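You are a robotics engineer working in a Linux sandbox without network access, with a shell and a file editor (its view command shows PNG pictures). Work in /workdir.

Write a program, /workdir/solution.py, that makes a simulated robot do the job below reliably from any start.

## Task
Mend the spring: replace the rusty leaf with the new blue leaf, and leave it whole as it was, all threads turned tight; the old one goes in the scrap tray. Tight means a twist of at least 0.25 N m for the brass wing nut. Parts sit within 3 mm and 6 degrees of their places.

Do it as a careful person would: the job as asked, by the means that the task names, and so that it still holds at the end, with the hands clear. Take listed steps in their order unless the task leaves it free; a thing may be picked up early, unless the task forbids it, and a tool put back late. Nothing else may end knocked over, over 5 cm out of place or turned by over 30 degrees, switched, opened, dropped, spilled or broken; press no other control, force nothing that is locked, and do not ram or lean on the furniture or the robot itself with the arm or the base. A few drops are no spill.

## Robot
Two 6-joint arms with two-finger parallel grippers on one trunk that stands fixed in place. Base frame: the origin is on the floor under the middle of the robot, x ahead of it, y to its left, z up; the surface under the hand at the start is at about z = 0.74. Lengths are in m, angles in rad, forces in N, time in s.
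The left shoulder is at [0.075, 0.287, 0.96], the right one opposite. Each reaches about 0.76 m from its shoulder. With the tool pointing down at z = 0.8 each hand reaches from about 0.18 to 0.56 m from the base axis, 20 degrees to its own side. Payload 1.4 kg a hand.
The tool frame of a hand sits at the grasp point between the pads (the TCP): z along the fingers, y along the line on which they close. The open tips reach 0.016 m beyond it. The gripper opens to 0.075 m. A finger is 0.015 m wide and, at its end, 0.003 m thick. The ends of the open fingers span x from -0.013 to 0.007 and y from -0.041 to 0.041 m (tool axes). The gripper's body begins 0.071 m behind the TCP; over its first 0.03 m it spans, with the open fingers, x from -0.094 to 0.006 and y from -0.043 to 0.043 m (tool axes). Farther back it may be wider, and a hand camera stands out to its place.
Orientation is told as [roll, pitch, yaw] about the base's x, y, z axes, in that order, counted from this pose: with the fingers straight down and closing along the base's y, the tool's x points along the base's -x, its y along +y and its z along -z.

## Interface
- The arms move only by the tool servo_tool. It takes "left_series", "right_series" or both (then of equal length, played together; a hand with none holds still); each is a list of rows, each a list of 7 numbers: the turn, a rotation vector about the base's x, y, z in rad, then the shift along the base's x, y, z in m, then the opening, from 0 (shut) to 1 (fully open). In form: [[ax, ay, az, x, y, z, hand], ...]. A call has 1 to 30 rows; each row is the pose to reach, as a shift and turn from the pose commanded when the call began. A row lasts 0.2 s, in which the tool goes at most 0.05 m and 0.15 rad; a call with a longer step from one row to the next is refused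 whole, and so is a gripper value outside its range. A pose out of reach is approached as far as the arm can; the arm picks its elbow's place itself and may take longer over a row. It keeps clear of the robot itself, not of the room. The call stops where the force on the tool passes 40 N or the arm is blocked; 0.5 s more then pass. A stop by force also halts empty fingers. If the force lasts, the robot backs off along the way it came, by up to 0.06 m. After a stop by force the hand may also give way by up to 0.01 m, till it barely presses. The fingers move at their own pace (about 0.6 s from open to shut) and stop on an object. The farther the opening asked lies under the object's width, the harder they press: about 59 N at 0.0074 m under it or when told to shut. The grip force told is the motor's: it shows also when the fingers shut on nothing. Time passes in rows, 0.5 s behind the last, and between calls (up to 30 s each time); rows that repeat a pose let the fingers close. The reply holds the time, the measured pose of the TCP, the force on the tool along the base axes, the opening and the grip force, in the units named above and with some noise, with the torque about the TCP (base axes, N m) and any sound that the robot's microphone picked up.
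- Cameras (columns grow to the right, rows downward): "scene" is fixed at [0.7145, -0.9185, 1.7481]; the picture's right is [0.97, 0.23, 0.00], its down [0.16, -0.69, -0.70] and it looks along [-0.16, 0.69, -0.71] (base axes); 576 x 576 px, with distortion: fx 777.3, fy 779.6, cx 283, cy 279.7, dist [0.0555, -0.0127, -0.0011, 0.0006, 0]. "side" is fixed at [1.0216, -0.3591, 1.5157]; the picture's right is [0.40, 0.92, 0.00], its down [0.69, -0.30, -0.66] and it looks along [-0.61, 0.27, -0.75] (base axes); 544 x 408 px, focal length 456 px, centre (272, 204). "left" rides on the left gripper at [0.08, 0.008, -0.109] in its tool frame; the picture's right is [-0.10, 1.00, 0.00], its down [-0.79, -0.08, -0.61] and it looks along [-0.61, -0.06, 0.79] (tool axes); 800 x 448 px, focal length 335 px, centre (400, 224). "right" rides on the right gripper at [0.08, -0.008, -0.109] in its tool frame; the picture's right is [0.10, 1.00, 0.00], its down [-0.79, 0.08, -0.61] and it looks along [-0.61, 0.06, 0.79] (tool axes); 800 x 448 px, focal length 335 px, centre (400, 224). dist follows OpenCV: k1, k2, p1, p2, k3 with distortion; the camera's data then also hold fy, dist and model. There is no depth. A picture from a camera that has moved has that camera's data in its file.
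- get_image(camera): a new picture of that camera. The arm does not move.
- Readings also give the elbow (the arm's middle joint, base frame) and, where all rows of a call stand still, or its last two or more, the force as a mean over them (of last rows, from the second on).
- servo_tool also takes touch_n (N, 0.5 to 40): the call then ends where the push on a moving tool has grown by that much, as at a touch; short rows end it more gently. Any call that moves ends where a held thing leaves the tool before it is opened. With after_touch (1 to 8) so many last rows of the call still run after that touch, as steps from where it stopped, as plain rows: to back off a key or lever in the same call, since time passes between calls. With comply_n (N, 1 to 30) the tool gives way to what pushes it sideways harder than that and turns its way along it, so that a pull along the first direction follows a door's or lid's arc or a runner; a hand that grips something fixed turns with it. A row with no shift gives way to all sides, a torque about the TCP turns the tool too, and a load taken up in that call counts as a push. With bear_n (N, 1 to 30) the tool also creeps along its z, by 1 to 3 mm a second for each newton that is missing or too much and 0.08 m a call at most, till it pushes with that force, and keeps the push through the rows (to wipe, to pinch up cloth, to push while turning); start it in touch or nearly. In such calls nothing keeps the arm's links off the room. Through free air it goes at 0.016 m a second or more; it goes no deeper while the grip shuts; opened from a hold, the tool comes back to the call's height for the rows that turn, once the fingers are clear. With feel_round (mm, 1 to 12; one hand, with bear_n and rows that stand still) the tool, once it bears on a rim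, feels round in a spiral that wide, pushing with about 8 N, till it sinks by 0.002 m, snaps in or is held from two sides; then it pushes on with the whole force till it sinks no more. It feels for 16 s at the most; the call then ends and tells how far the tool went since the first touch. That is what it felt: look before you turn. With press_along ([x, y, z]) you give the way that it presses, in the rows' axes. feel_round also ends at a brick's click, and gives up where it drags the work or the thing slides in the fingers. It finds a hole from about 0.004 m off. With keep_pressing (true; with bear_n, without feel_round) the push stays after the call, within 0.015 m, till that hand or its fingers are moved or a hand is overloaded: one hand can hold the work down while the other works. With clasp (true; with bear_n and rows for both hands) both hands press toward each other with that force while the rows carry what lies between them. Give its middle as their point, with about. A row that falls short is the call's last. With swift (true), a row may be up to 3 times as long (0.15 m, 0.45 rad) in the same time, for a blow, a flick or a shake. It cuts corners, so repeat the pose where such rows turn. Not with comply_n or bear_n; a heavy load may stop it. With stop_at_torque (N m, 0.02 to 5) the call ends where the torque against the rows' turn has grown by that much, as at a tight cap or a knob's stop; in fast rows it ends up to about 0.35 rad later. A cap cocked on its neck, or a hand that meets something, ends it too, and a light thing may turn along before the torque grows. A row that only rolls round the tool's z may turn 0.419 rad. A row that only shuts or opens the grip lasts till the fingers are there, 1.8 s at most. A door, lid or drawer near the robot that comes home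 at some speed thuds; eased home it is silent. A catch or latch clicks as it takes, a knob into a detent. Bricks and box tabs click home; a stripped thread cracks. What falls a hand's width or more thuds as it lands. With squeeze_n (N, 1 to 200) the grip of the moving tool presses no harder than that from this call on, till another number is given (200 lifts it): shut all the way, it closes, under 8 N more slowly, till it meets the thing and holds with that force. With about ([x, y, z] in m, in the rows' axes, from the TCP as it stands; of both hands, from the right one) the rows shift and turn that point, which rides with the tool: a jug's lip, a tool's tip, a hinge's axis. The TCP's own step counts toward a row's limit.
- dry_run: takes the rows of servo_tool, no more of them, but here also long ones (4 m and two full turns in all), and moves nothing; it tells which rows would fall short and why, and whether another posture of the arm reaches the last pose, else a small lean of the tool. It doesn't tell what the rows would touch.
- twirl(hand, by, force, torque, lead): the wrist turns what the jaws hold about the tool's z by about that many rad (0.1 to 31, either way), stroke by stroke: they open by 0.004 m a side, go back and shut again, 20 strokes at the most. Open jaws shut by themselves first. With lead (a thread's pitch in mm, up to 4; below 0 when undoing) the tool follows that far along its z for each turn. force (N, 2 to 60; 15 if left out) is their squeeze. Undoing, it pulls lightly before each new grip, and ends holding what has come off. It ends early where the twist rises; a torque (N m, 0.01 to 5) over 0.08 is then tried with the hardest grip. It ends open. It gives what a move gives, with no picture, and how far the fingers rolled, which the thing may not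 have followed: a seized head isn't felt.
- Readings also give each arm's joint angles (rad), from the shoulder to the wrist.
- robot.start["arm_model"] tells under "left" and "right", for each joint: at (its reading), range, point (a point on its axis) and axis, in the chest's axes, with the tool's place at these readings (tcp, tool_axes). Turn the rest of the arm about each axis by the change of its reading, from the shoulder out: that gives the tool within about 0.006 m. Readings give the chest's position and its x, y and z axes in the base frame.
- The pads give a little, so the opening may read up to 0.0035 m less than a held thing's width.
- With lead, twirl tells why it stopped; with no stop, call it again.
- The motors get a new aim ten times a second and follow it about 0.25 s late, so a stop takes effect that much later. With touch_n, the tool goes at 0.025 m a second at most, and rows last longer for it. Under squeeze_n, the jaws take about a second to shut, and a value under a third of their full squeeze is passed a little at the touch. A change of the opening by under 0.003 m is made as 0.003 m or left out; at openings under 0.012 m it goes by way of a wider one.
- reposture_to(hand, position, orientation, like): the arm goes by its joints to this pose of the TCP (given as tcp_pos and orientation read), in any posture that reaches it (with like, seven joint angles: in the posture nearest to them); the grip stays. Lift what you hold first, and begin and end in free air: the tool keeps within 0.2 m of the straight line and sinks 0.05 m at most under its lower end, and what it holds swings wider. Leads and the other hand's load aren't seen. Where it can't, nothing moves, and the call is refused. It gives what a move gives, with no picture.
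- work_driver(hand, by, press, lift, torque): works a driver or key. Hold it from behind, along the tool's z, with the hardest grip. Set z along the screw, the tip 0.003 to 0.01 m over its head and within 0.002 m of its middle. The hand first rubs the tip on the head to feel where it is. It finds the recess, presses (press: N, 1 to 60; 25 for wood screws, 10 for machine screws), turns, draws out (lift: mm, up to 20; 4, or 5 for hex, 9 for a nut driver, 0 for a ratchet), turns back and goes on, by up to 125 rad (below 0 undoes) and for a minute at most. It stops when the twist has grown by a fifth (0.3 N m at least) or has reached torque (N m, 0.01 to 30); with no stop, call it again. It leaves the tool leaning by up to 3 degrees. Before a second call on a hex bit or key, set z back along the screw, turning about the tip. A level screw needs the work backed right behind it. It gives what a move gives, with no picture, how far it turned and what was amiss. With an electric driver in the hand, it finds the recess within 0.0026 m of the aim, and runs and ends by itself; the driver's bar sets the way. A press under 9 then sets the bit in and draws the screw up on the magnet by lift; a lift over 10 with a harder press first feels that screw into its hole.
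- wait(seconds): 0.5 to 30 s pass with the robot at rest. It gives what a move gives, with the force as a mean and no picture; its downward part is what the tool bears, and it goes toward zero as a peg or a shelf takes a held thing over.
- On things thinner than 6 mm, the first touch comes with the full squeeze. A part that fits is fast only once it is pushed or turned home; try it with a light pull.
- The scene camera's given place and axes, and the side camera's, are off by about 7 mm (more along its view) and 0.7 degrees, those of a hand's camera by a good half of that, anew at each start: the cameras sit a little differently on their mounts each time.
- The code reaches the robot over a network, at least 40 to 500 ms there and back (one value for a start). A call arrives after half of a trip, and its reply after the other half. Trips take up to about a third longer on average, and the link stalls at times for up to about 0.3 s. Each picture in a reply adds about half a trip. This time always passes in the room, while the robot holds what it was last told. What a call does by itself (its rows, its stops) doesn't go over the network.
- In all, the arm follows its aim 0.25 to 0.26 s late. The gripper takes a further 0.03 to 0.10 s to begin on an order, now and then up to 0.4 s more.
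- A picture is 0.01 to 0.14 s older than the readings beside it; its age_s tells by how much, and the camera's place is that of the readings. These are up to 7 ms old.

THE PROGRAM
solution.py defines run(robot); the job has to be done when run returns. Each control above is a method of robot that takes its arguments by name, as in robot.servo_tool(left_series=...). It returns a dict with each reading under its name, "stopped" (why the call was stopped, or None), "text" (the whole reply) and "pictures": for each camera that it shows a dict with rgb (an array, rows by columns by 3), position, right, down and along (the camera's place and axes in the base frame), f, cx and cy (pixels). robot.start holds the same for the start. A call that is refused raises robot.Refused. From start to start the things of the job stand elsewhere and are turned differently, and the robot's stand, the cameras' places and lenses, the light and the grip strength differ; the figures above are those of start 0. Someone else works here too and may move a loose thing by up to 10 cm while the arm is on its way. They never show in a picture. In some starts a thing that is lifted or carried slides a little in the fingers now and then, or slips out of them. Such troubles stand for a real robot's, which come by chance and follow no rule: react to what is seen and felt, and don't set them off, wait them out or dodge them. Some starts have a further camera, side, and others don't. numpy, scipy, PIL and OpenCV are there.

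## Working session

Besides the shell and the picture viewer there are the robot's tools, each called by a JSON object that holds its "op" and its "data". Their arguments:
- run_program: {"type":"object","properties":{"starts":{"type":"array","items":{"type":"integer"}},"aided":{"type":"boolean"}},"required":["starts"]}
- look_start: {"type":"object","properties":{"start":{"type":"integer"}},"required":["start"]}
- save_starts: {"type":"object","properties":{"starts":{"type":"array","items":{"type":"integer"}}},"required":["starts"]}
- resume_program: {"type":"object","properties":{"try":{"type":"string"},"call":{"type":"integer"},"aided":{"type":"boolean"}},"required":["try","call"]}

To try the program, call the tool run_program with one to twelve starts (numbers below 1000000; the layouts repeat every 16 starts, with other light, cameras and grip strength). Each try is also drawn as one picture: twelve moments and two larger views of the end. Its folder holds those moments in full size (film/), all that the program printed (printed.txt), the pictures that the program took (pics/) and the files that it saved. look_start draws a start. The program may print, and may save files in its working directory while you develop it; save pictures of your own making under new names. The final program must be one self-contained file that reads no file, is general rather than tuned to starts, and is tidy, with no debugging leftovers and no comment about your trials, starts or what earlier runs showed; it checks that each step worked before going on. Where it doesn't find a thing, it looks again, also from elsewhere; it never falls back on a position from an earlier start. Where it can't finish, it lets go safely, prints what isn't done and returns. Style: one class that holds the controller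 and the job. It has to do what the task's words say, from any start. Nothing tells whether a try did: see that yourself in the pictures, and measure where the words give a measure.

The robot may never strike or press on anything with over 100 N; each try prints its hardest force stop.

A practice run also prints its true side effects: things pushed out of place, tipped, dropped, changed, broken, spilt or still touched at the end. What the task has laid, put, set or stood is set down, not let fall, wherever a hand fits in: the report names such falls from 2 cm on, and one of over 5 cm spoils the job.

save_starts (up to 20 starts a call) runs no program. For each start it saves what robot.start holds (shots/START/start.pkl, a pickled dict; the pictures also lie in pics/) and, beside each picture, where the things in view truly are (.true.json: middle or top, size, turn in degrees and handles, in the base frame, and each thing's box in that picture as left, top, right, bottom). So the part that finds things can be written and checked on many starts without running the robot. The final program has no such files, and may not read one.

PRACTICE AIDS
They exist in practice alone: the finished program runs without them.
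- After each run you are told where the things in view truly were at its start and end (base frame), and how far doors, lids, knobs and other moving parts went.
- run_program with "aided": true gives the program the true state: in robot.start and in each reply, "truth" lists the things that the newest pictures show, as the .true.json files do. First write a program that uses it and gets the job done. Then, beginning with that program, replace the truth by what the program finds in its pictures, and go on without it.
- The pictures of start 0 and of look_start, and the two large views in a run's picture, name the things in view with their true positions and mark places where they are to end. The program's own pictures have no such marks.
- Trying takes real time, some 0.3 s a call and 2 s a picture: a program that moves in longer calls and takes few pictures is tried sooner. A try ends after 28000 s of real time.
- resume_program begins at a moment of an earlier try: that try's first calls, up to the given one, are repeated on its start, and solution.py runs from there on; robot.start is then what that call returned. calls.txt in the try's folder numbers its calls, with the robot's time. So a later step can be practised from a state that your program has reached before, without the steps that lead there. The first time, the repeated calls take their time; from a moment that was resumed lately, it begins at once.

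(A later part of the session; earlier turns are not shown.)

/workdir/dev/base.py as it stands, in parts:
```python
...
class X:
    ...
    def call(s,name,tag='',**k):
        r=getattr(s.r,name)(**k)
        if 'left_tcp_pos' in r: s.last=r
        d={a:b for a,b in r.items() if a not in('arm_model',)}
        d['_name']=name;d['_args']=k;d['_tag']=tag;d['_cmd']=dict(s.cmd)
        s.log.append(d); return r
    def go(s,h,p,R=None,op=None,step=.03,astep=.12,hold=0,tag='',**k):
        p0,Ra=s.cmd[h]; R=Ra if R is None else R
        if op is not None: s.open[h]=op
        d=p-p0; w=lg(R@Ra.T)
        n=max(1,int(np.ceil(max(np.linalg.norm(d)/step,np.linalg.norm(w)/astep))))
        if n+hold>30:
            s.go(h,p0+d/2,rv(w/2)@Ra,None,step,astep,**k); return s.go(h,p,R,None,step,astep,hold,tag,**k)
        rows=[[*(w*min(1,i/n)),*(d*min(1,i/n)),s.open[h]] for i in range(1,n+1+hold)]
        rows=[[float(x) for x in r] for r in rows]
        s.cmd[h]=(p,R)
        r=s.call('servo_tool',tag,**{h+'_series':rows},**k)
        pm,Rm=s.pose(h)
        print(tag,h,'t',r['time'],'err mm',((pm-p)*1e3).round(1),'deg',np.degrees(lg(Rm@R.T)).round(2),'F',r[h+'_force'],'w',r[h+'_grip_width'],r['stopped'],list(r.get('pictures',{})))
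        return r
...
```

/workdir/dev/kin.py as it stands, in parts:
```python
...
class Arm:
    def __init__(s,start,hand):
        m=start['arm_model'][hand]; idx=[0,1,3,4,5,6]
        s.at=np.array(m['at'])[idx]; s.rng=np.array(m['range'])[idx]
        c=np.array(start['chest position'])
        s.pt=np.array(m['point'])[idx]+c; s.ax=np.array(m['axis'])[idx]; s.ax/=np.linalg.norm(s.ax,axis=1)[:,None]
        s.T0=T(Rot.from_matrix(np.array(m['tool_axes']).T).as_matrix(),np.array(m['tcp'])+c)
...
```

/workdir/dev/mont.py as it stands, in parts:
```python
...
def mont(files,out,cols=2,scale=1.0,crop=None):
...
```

View /workdir/view/a.png

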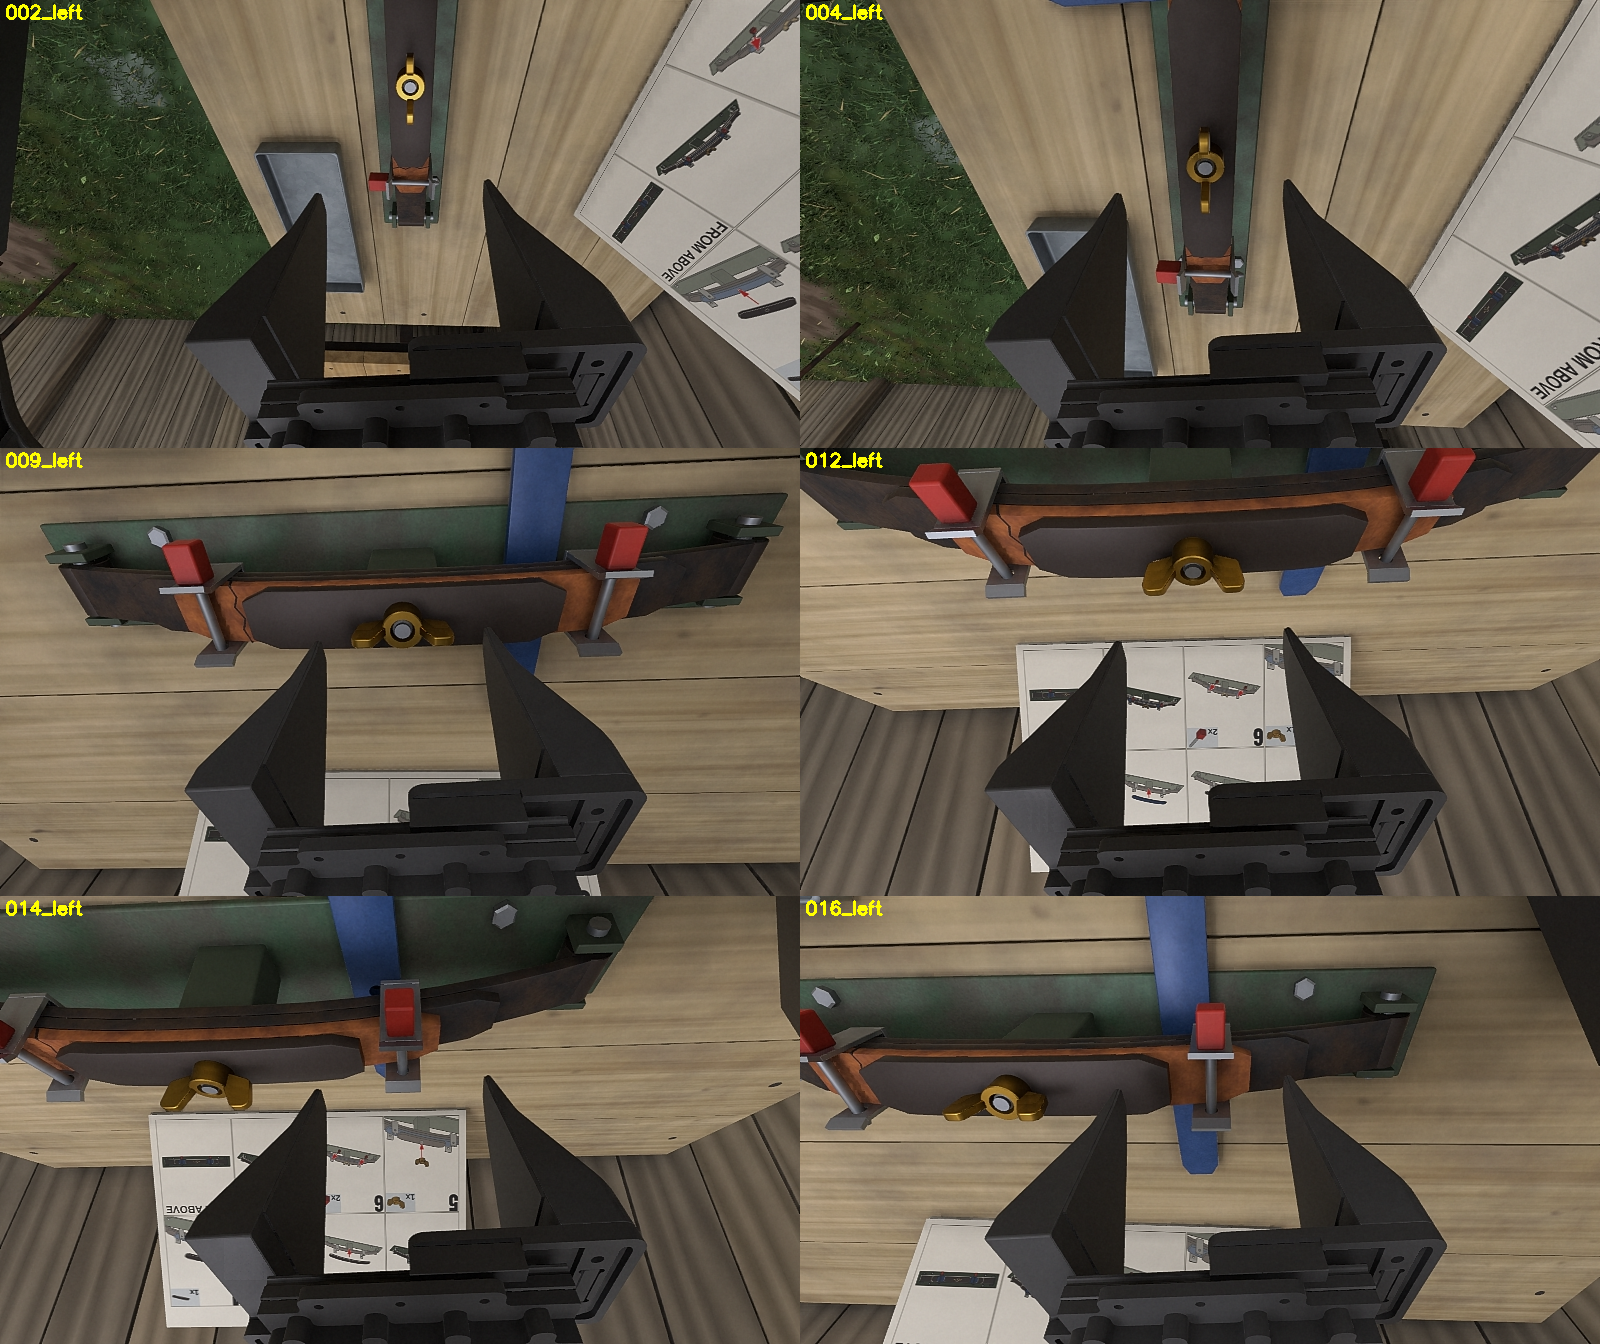

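View /workdir/view/b.png

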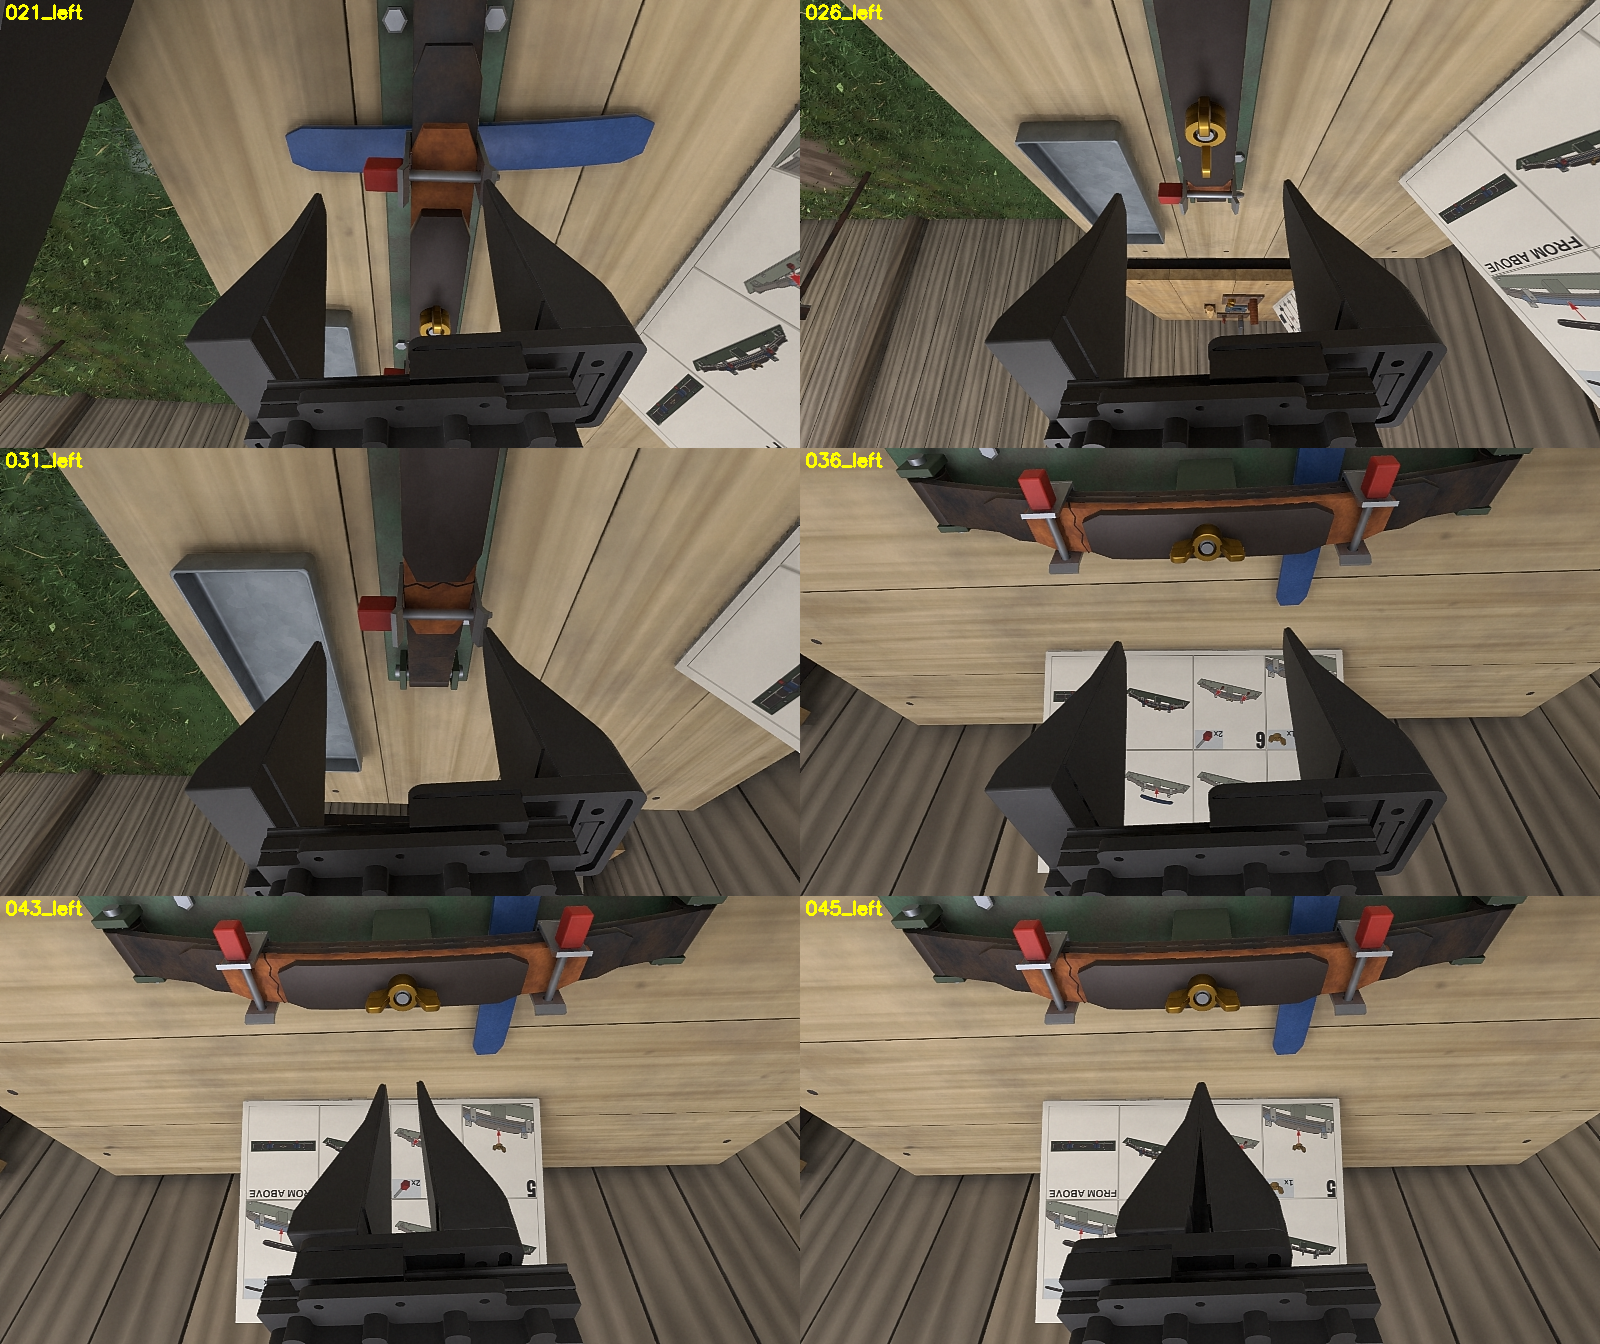

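```bash
cd /workdir; cat > dev/zoom.py <<'EOF'
import cv2,sys,numpy as np
def zoom(im,x0,y0,x1,y1,s,gamma=.7,grid=20):
    if isinstance(im,str): im=cv2.imread(im)
    c=im[y0:y1,x0:x1]; c=(255*(c/255.)**gamma).astype(np.uint8)
    c=cv2.resize(c,None,fx=s,fy=s,interpolation=cv2.INTER_CUBIC)
    for x in range(-(-x0//grid)*grid,x1,grid):
        X=int((x-x0+.5)*s); cv2.line(c,(X,0),(X,8),(0,255,255),1); cv2.putText(c,str(x),(X-12,20),0,.4,(0,255,255),1)
    for y in range(-(-y0//grid)*grid,y1,grid):
        Y=int((y-y0+.5)*s); cv2.line(c,(0,Y),(8,Y),(0,255,255),1); cv2.putText(c,str(y),(10,Y+4),0,.4,(0,255,255),1)
    return c
if __name__=='__main__':
    a=sys.argv
    cv2.imwrite('/workdir/view/'+a[1]+'.png',zoom(a[2],*[int(x) for x in a[3].split(',')],float(a[4])))
EOF
P=runs/002_start8/pics; python3 -c "
import sys; sys.path.insert(0,'dev')
from zoom import *; from mont import *
P='$P/'
mont([zoom(P+'009_left.png',20,30,420,230,4),zoom(P+'009_left.png',400,30,800,230,4)],'view/a.png',1)
mont([zoom(P+'021_left.png',350,110,510,230,5),zoom(P+'031_left.png',350,100,510,220,5),zoom(P+'014_left.png',320,80,480,200,5),zoom(P+'014_left.png',130,110,290,230,5)],'view/b.png',2)
"
```

```text
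(no output)
```

View /workdir/view/a.png

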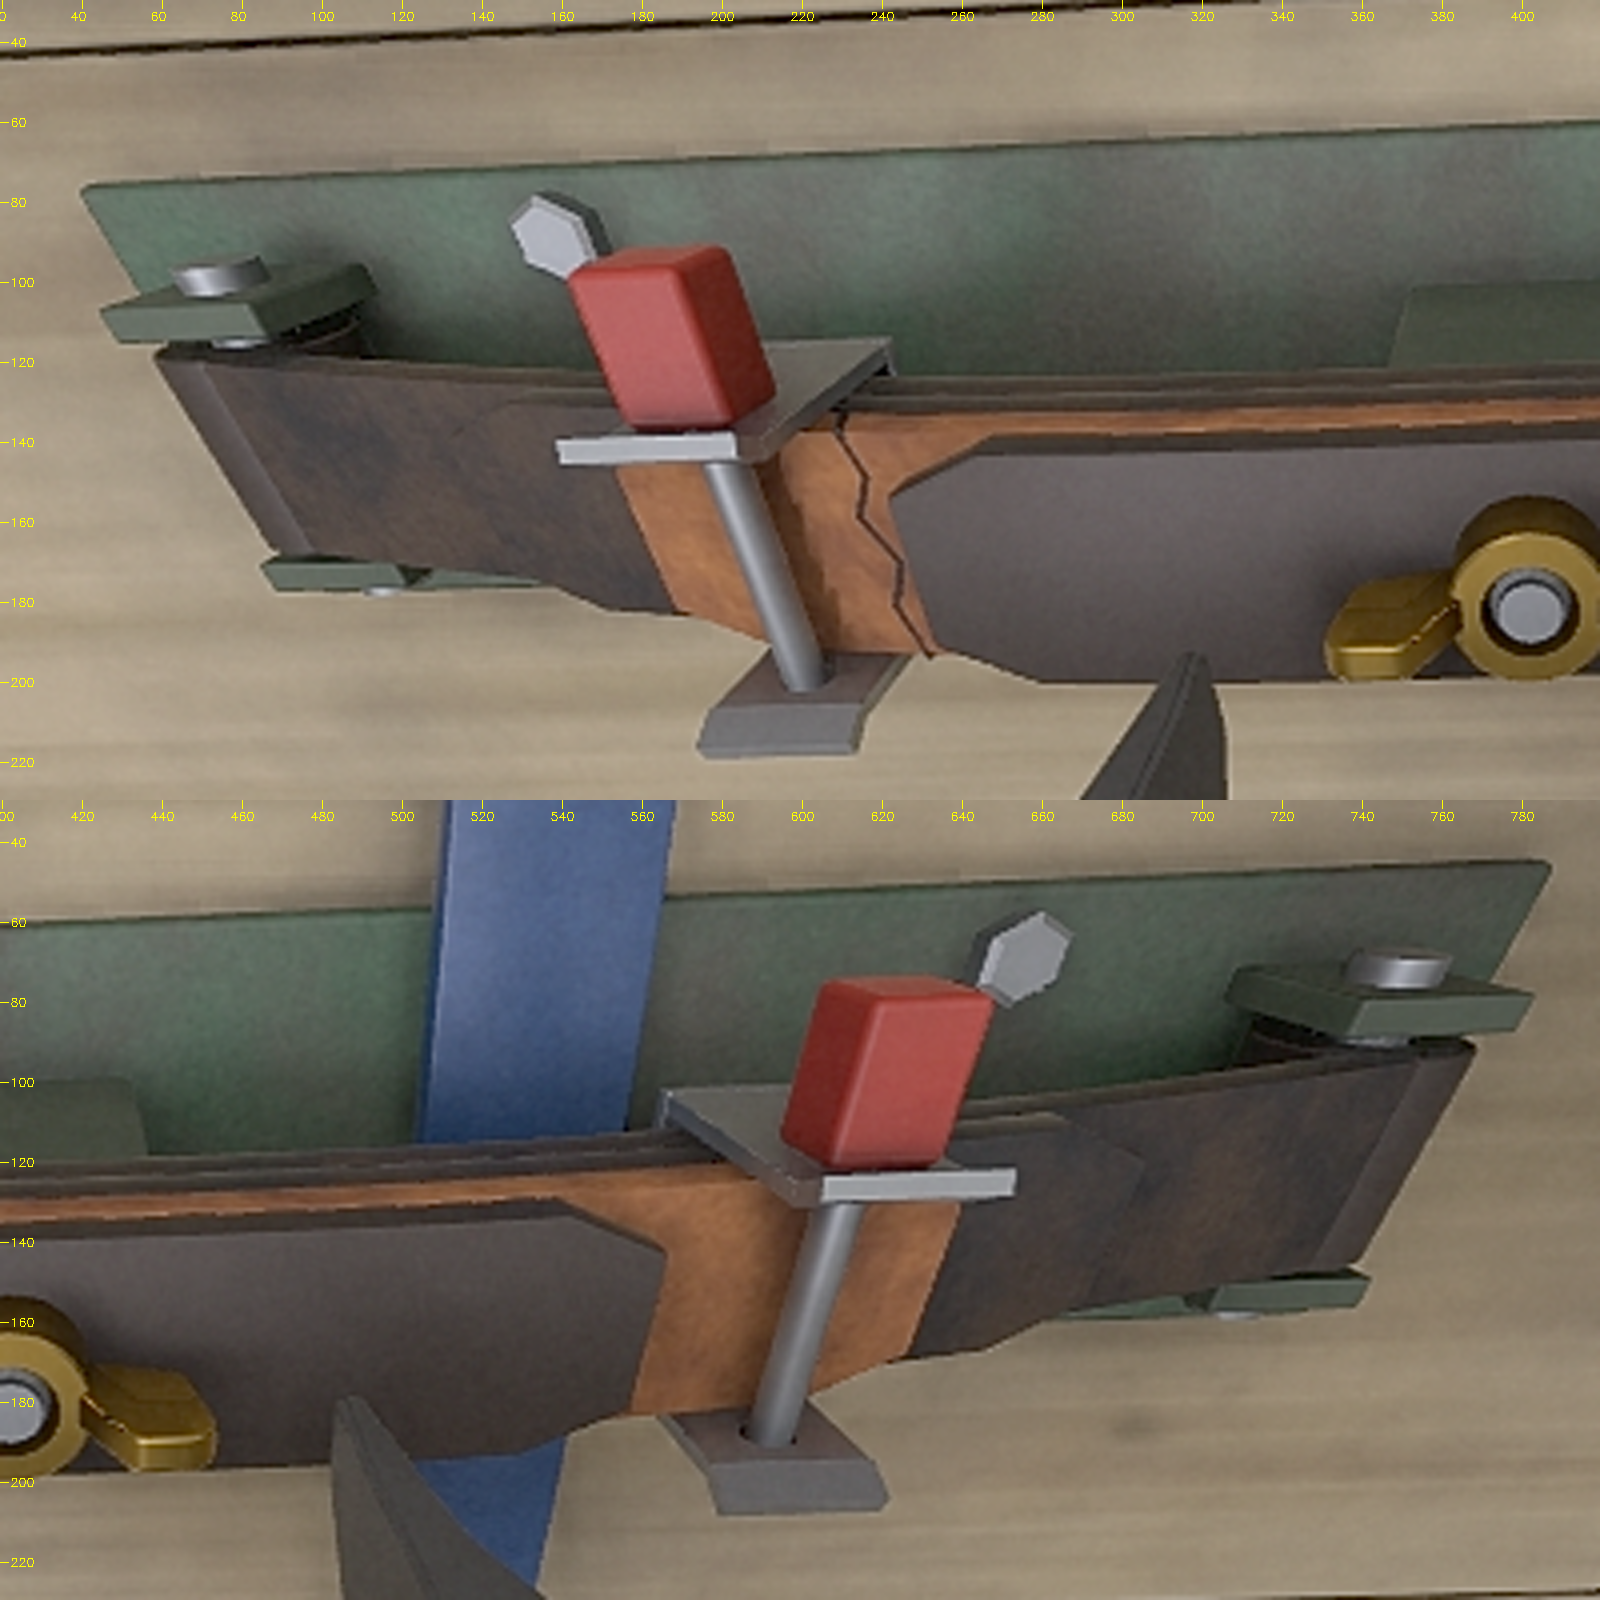

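View /workdir/view/b.png

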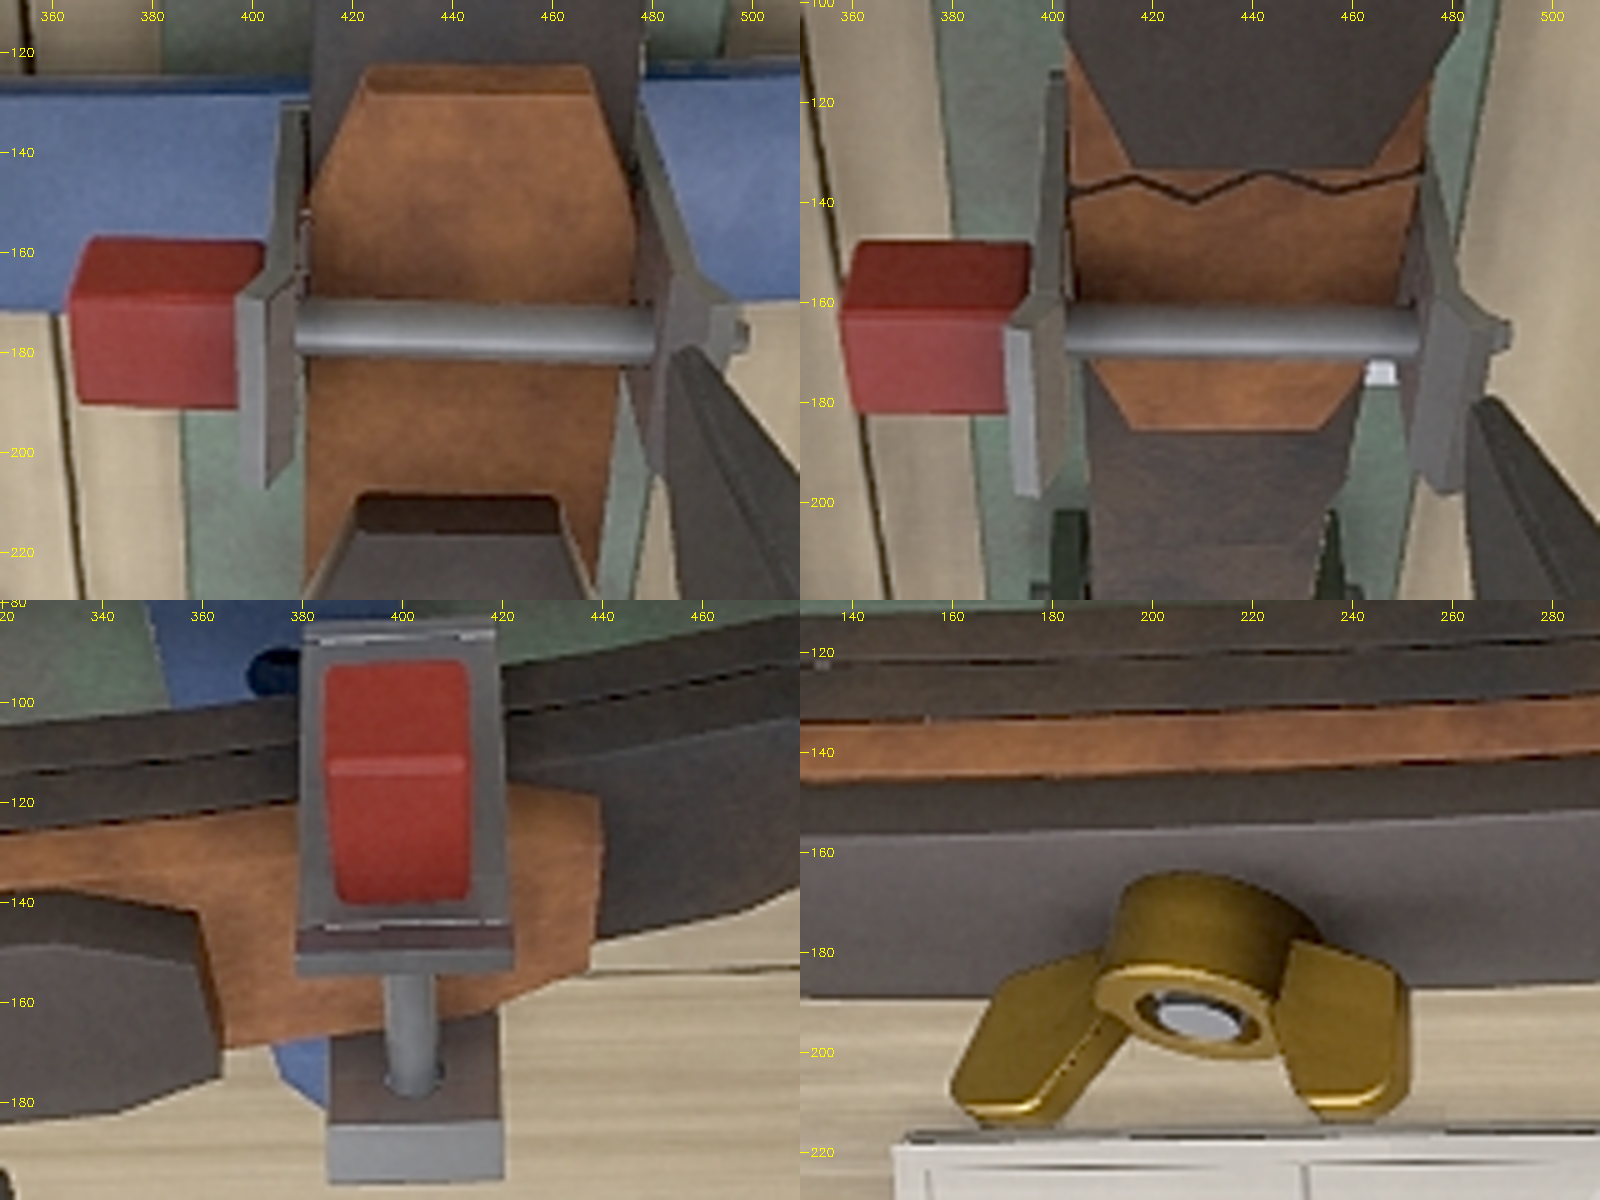

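```bash
cd /workdir/dev; cat > geo.py <<'EOF'
import numpy as np, cv2, pickle
from scipy.spatial.transform import Rotation as Rot
def rv(v): return Rot.from_rotvec(v).as_matrix()
def lg(R): return Rot.from_matrix(R).as_rotvec()
def T(R=np.eye(3),p=(0,0,0)):
    M=np.eye(4);M[:3,:3]=R;M[:3,3]=p;return M
inv=np.linalg.inv
def ap(M,P): return P@M[:3,:3].T+M[:3,3]
def step(d): return T(rv(d[3:]),d[:3])
def camT(p): return T(Rot.from_matrix(np.array([p['right'],p['down'],p['along']]).T).as_matrix(),p['position'])
WOOD,GREEN,DARK,STEEL,RED,BRASS,RUST,BLUE,HAND,TIN=range(10)
def box(x0,x1,y0,y1,z0,z1):
    r=[(x0,y0),(x1,y0),(x1,y1),(x0,y1)]
    return np.array([[(x,y,z) for x,y in r] for z in(z0,z1)],float)
def cyl(r0,r1,z0,z1,n=16,ph=0):
    a=np.arange(n)*2*np.pi/n+ph
    return np.array([np.c_[r*np.cos(a),r*np.sin(a),np.full(n,z)] for r,z in((r0,z0),(r1,z1))])
def ext(poly,a,b,axis):
    return np.array([np.insert(np.array(poly,float),axis,c,axis=1) for c in(a,b)])
YA=np.array([[1,0,0],[0,0,1],[0,-1,0.]])
def leaf(P,half,top,mat,tip=True):
    # top = height of top face at the middle
    R=P['Rc']+(top-P['zmain']) ; th=P['th']
    us=np.r_[np.linspace(0,half-P['ch'],int(round(max(3,(half if not isinstance(tip,float) else tip)/25)))+1),half] if tip is True else np.linspace(0,half,9)
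    us=np.r_[-us[:0:-1],us]
    secs=[]
    for k,u in enumerate(us):
        w=P['tipw'] if tip is True and k in(0,len(us)-1) else 17.5
        a=u/(R-th/2) if P['arc'] else 0
        if P['arc']:
            t=(R*np.sin(a),top-R*(1-np.cos(a))); b=((R-th)*np.sin(a),top-R+(R-th)*np.cos(a))
        else:
            z=top-u*u/(2*P['Rc']); t=(u,z); b=(u,z-th)
        secs.append([(t[0],-w,t[1]),(t[0],w,t[1]),(b[0],w,b[1]),(b[0],-w,b[1])])
    secs=np.array(secs)
    return [(mat,secs[k:k+2]) for k in range(len(us)-1)]
P0=dict(L=235,W=35,h=4,bu=165,bv=26,br=7,bh=4,pu=20,pv=17,eu=205,ez=22,bw=13,bv0=20,bv1=25,bz=34,er=6,ev=28,
  cu=108,cw=10,cv=18.5,ct=2.5,cz0=48,cz1=93,cz2=101,cf=3.5,Rc=830,th=8,zmain=68,ch=14,tipw=10,hm=208,hl=165,hr=130,hs=85,arc=0,
  bolt_r=4,bolt_z=104,pz=84.5,pv0=-41,ph=18,pr=3,ptilt=.03,nr=10.3,nh=12,nz=92,wt=2.3,w0=9,w1=16,w2=24.5,w2z=12,w3z=22,w3=21,w4=15.5,wz=25,w0z=3,w5=8,w5z=13)
def fixture(P):
    out=[(GREEN,box(-P['L'],P['L'],-P['W'],P['W'],0,P['h'])),(GREEN,box(-P['pu'],P['pu'],-P['pv'],P['pv'],P['h'],P['zmain']-P['th']))]
    out.append((STEEL,cyl(P['bolt_r'],P['bolt_r'],P['zmain'],P['bolt_z'],12)))
    for su in(1,-1):
        for sv in(1,-1):
            m=np.array([su,sv,1])
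            out.append((STEEL,cyl(P['br'],P['br'],P['h'],P['h']+P['bh'],6,np.pi/6)+m*[P['bu'],P['bv'],0]))
            out.append((GREEN,box(P['eu']-P['bw'],P['eu']+P['bw'],P['bv0'],P['bv1'],P['h'],P['bz'])*m))
            v0,v1=P['cv'],P['cv']+P['ct']; u0,u1=P['cu']-P['cw'],P['cu']+P['cw']
            out.append((STEEL,box(u0,u1,v0,v1,P['cz0'],P['cz1'])*m))
            out.append((STEEL,ext([(v0,P['cz1']),(v1,P['cz1']),(v1+P['cf'],P['cz2']),(v0+P['cf'],P['cz2'])],u0,u1,0)*m))
        out.append((STEEL,cyl(P['er'],P['er'],-P['ev'],P['ev'],12)@YA.T+[su*P['eu'],0,P['ez']]))
    out+=leaf(P,P['hm'],P['zmain'],DARK,False)+leaf(P,P['hl'],P['zmain']+P['th'],DARK)
    return out
def pin(P):
    return [(RED,box(-7,7,0,P['ph'],-7,7)),(STEEL,cyl(P['pr'],P['pr'],P['ph'],66,12)@YA.T),(STEEL,cyl(P['pr'],1.5,66,70,12)@YA.T)]
def nut(P):
    w=[(P['w0'],P['w0z']),(P['w2'],P['w2z']),(P['w2'],P['w3z']),(P['w3'],P['wz']),(P['w4'],P['wz']),(P['w5'],P['w5z'])]
    return [(BRASS,cyl(P['nr'],P['nr'],0,P['nh'],20))]+[(BRASS,ext(w,-P['wt'],P['wt'],1)*[s,1,1]) for s in(1,-1)]
def moved(ps,M): return [(m,ap(M,v)) for m,v in ps]
def whole(P):
    o=fixture(P)+leaf(P,P['hr'],P['zmain']+2*P['th'],RUST)+leaf(P,P['hs'],P['zmain']+3*P['th'],DARK)+moved(nut(P),T(p=(0,0,P['nz'])))
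    for s in(1,-1): o+=moved(pin(P),T(rv([P['ptilt'],0,0]),(s*P['cu'],P['pv0'],P['pz']-41*P['ptilt'])))
    return o
def verts(ps): return np.vstack([v.reshape(-1,3) for m,v in ps])
class Shape:
    def __init__(s,ps):
        s.V=verts(ps);N=[];D=[];first=[];mat=[];E=[];o=0
        for m,v in ps:
            k=v.shape[1];c=v.reshape(-1,3).mean(0);f0=len(N);first.append(f0)
            for f in [v[0],v[1]]+[np.array([v[0,i],v[0,(i+1)%k],v[1,(i+1)%k],v[1,i]]) for i in range(k)]:
                g=f-f.mean(0);n=np.cross(g,np.roll(g,-1,0)).sum(0);n/=np.linalg.norm(n)
                if n@(f.mean(0)-c)<0:n=-n
                N.append(n);D.append(n@f.mean(0));mat.append(m)
            for i in range(k):
                j=(i+1)%k
                E+=[(o+i,o+j,f0,f0+2+i),(o+k+i,o+k+j,f0+1,f0+2+i),(o+j,o+k+j,f0+2+i,f0+2+j)]
            o+=2*k
        s.N=np.array(N);s.D=np.array(D);s.first=np.array(first);s.mat=np.array(mat);s.E=np.array(E)
        s.piece=np.searchsorted(s.first,np.arange(len(N)),'right')-1
    def cast(s,o,d):
        den=(d@s.N.T).astype(np.float32);den[np.abs(den)<1e-9]=1e-9
        t=(s.D-s.N@o).astype(np.float32)/den
        tin=np.where(den<0,t,-1e9);a=np.maximum.reduceat(tin,s.first,1);b=np.minimum.reduceat(np.where(den>0,t,1e9),s.first,1)
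        a=np.where((a<b)&(a>0),a,np.inf);k=a.argmin(1);dep=a[np.arange(len(d)),k]
        face=np.where(s.piece==k[:,None],tin,-2e9).argmax(1)
        return dep,np.where(np.isfinite(dep),face,-1)
F,CX,CY=335.,399.5,223.5
def proj(X): return X[...,:2]/X[...,2:]*F+[CX,CY]
def rays(p): return np.c_[(p-[CX,CY])/F,np.ones(len(p))]
def samples(S,M,gap=4.):
    """M: object->camera"""
    Mi=inv(M);o=Mi[:3,3];front=S.N@o>S.D;E=S.E
    f1,f2=front[E[:,2]],front[E[:,3]]
    E=E[(f1!=f2)|(f1&f2&((S.N[E[:,2]]*S.N[E[:,3]]).sum(1)<.75))]
    Vc=ap(M,S.V);E=E[(Vc[E[:,0],2]>20)&(Vc[E[:,1],2]>20)]
    a,b=proj(Vc[E[:,0]]),proj(Vc[E[:,1]]);L=np.linalg.norm(b-a,axis=1)
    n=np.minimum(np.round(L/gap),300).astype(int);e=np.repeat(np.arange(len(E)),n)
    t=(np.arange(len(e))-np.repeat(np.cumsum(n)-n,n)+.5)/n[e]
    X=Vc[E[e,0]]*(1-t[:,None])+Vc[E[e,1]]*t[:,None];p=proj(X)
    ok=(p>5).all(1)&(p<[794,442]).all(1);e,t,X,p=e[ok],t[ok],X[ok],p[ok]
    nn=((b-a)/np.maximum(L,1e-6)[:,None])[e]@[[0,1],[-1,0]]
    R=Mi[:3,:3].T
    d0,_=S.cast(o,rays(p)@R);ok=d0>X[:,2]-.7
    e,t,X,p,nn=e[ok],t[ok],X[ok],p[ok],nn[ok]
    da,fa=S.cast(o,rays(p-1.3*nn)@R);db,fb=S.cast(o,rays(p+1.3*nn)@R)
    ma,mb=np.where(fa<0,WOOD,S.mat[fa]),np.where(fb<0,WOOD,S.mat[fb])
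    ok=(ma!=mb)|((ma!=WOOD)&((S.N[fa]*S.N[fb]).sum(1)<.75))
    return dict(i=E[e,0][ok],j=E[e,1][ok],t=t[ok],X=X[ok],p=p[ok],n=nn[ok],a=ma[ok],b=mb[ok])
def overlay(rgb,pts,s=2,crop=(0,0,800,448),col=(0,255,255),gamma=.7):
    x0,y0,x1,y1=crop
    c=(255*(rgb[y0:y1,x0:x1,::-1]/255.)**gamma).astype(np.uint8)
    c=cv2.resize(c,None,fx=s,fy=s,interpolation=cv2.INTER_CUBIC)
    for k,q in enumerate(pts):
        cv2.circle(c,tuple(int(v*16) for v in (q-[x0,y0]+.5)*s-.5),14,col if isinstance(col,tuple) else tuple(int(v) for v in col[k]),-1,cv2.LINE_AA,4)
    return c
def pics(run):
    L=pickle.load(open(run+'/log.pkl','rb'));out=[];last=None
    for d in L:
        if 'left_tcp_pos' in d:last=d
        for c,p in d.get('pictures',{}).items(): out.append((c,p,last,d))
    return out
def mmT(M): M=M.copy();M[:3,3]*=1000;return M
EOF
cat > fit0.py <<'EOF'
from geo import *
from scipy.optimize import least_squares
np.set_printoptions(precision=2,suppress=True,linewidth=150)
ps=pics('../runs/002_start8')
Fx=T(rv([0,0,-np.pi/4]),(399.5,187.4,740))
# hand-picked points: picture index -> [(function of P, pixel)]
def pts(P):
    c=P['cu'];w=P['cw'];vo=P['cv']+P['ct']+P['cf'];z2=P['cz2'];zs=lambda u,k:P['zmain']+k*8-u*u/2/P['Rc']
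    hs=85;ch=P['ch'];tw=P['tipw'];eu=P['eu'];bw=P['bw']
    return {3:[((P['L'],-P['W'],P['h']),(40,76)),((-P['L'],-P['W'],P['h']),(787,45)),((P['bu'],-P['bv'],8),(157,89)),((-P['bu'],-P['bv'],8),(655,69)),
     ((c+w,-vo,z2),(159,139)),((c-w,-vo,z2),(203,138)),((-c+w,-vo,z2),(605,124)),((-c-w,-vo,z2),(653,122)),
     ((c+w,vo,z2),(194,219)),((c-w,vo,z2),(233,217)),((-c+w,vo,z2),(580,208)),((-c-w,vo,z2),(620,207)),((0,0,P['bolt_z']),(402,182)),
     ((hs,-tw,zs(hs,3)),(242,153)),((hs-ch,-17.5,zs(hs-ch,3)),(264,144)),((-hs,-tw,zs(hs,3)),(566,142)),((ch-hs,-17.5,zs(hs-ch,3)),(541,133)),((hs-ch,17.5,zs(hs-ch,3)),(279,200)),((ch-hs,17.5,zs(hs-ch,3)),(530,193)),
     ((c-w,-P['cv']-P['ct'],P['cz0']),(242,114)),((-c+w,-P['cv']-P['ct'],P['cz0']),(564,102)),
     ((eu+bw,-P['bv1'],P['bz']),(45,107)),((eu-bw,-P['bv1'],P['bz']),(81,105)),((eu-bw,-P['bv0'],P['bz']),(86,115)),((-eu+bw,-P['bv1'],P['bz']),(742,78)),((-eu-bw,-P['bv1'],P['bz']),(783,78)),((-eu-bw,-P['bv0'],P['bz']),(778,87)),
     ((eu+bw,P['bv1'],P['bz']),(89,177)),((-eu-bw,P['bv1'],P['bz']),(738,155)),((eu-bw,-P['bv1'],P['h']),(110,96)),((P['pu'],-P['pv'],P['h']),(372,101)),((-P['pu'],-P['pv'],P['h']),(432,99)),
     ((c+7,-41,90),(162,98)),((c-7,-41,90),(189,96)),((-c+7,-41,90),(620,78)),((-c-7,-41,90),(648,78))],
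     8:[((-130,-tw,zs(130,2)),(423,129)),((-130,tw,zs(130,2)),(469,129)),((-hs,-tw,zs(hs,3)),(420,216)),((-hs,tw,zs(hs,3)),(461,217)),((-c-w,-vo,z2),(397,168)),((-c+w,-vo,z2),(398,205)),((-c-7,-41,90),(363,169)),((-c+7,-41,90),(365,190)),((-P['bu'],-P['bv'],8),(395,21)),((-P['bu'],P['bv'],8),(496,20)),((-c-w,vo,z2),(496,170)),((-c-w,-P['cv']-P['ct'],P['cz0']),(406,130)),((P['bu'],-P['bv'],8),(401,345))]}
keys='L W bu bv cw cf cz2 cz0 bolt_z ch tipw eu bw bv0 bv1 bz pu pv Rc'.split()
def res(x):
    P=dict(P0);P.update(zip(keys,x[12:]));r=[]
    for n,(k,l) in enumerate(pts(P).items()):
        M=step(x[6*n:6*n+6]*[1,1,1,.01,.01,.01])@inv(mmT(camT(ps[k][1])))@Fx
        r+=list((proj(ap(M,np.array([a for a,b in l])))-[b for a,b in l]).ravel())
    return np.r_[r,[(x[12+i]-P0[k])/(5+.1*P0[k]) for i,k in enumerate(keys)]]
o=least_squares(res,np.r_[np.zeros(12),[P0[k] for k in keys]],loss='soft_l1')
print(o.x[:12],dict(zip(keys,o.x[12:].round(1).tolist())));print(o.fun)
P=dict(P0);P.update(zip(keys,o.x[12:]));pickle.dump(P,open('P1.pkl','wb'))
S=Shape(whole(P));ims=[]
for n,k in enumerate((3,8)):
    M=step(o.x[6*n:6*n+6]*[1,1,1,.01,.01,.01])@inv(mmT(camT(ps[k][1])))@Fx
    ims.append(overlay(ps[k][1]['rgb'],samples(S,M)['p'],2,(0,0,800,260)))
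cv2.imwrite('../view/a.png',np.vstack(ims))
EOF
python3 fit0.py
```

```text
[ 3.03 -9.73 10.41 -5.17 -2.3   6.77  0.37  3.74 13.29  0.23  0.28  9.73] {'L': 254.9, 'W': 40.4, 'bu': 170.9, 'bv': 29.8, 'cw': 11.0, 'cf': 2.3, 'cz2': 96.9, 'cz0': 49.2, 'bolt_z': 105.1, 'ch': 14.0, 'tipw': 11.5, 'eu': 224.5, 'bw': 12.3, 'bv0': 20.0, 'bv1': 25.8, 'bz': 30.3, 'pu': 21.8, 'pv': 14.7, 'Rc': 899.3}
[ 0.28  0.42  0.2  -0.37  2.55 -0.25 -0.81 -0.46 -0.    0.42 -0.16 -0.16  0.35 -0.63  0.09 -0.34  1.13 -0.44  0.09  0.49 -0.39 -0.28  0.46 -0.43
 -0.07 -0.01 -0.46 -0.15 -0.39 -2.2   0.05 -0.3   0.75 -1.04  0.85  0.41 -0.54  0.    0.95  0.39  0.21  0.16  0.09 -0.33 -0.02  0.25 -0.09 -0.92
 -0.17  1.1  -0.21 -0.52 -0.73  0.34 -0.43  0.01  0.91  0.85 -0.14 -0.45  0.    0.15 -0.03 -0.18 -2.34  0.4  -0.8   1.26 -1.58  2.08  1.57  0.84
 -0.19 -0.11 -1.15  0.47  0.18 -0.93  0.18 -0.79  0.08  0.27 -0.23  0.96  0.58 -0.86  0.6   1.54  0.21 -0.8  -0.   -0.39 -0.9   0.21  0.56  0.15
 -0.27  0.82  0.7   0.64  0.27  0.5   0.17 -0.22 -0.27  0.13  0.07 -0.01  0.24  0.76 -0.11  0.    0.11 -0.44  0.25 -0.34  0.79]
```

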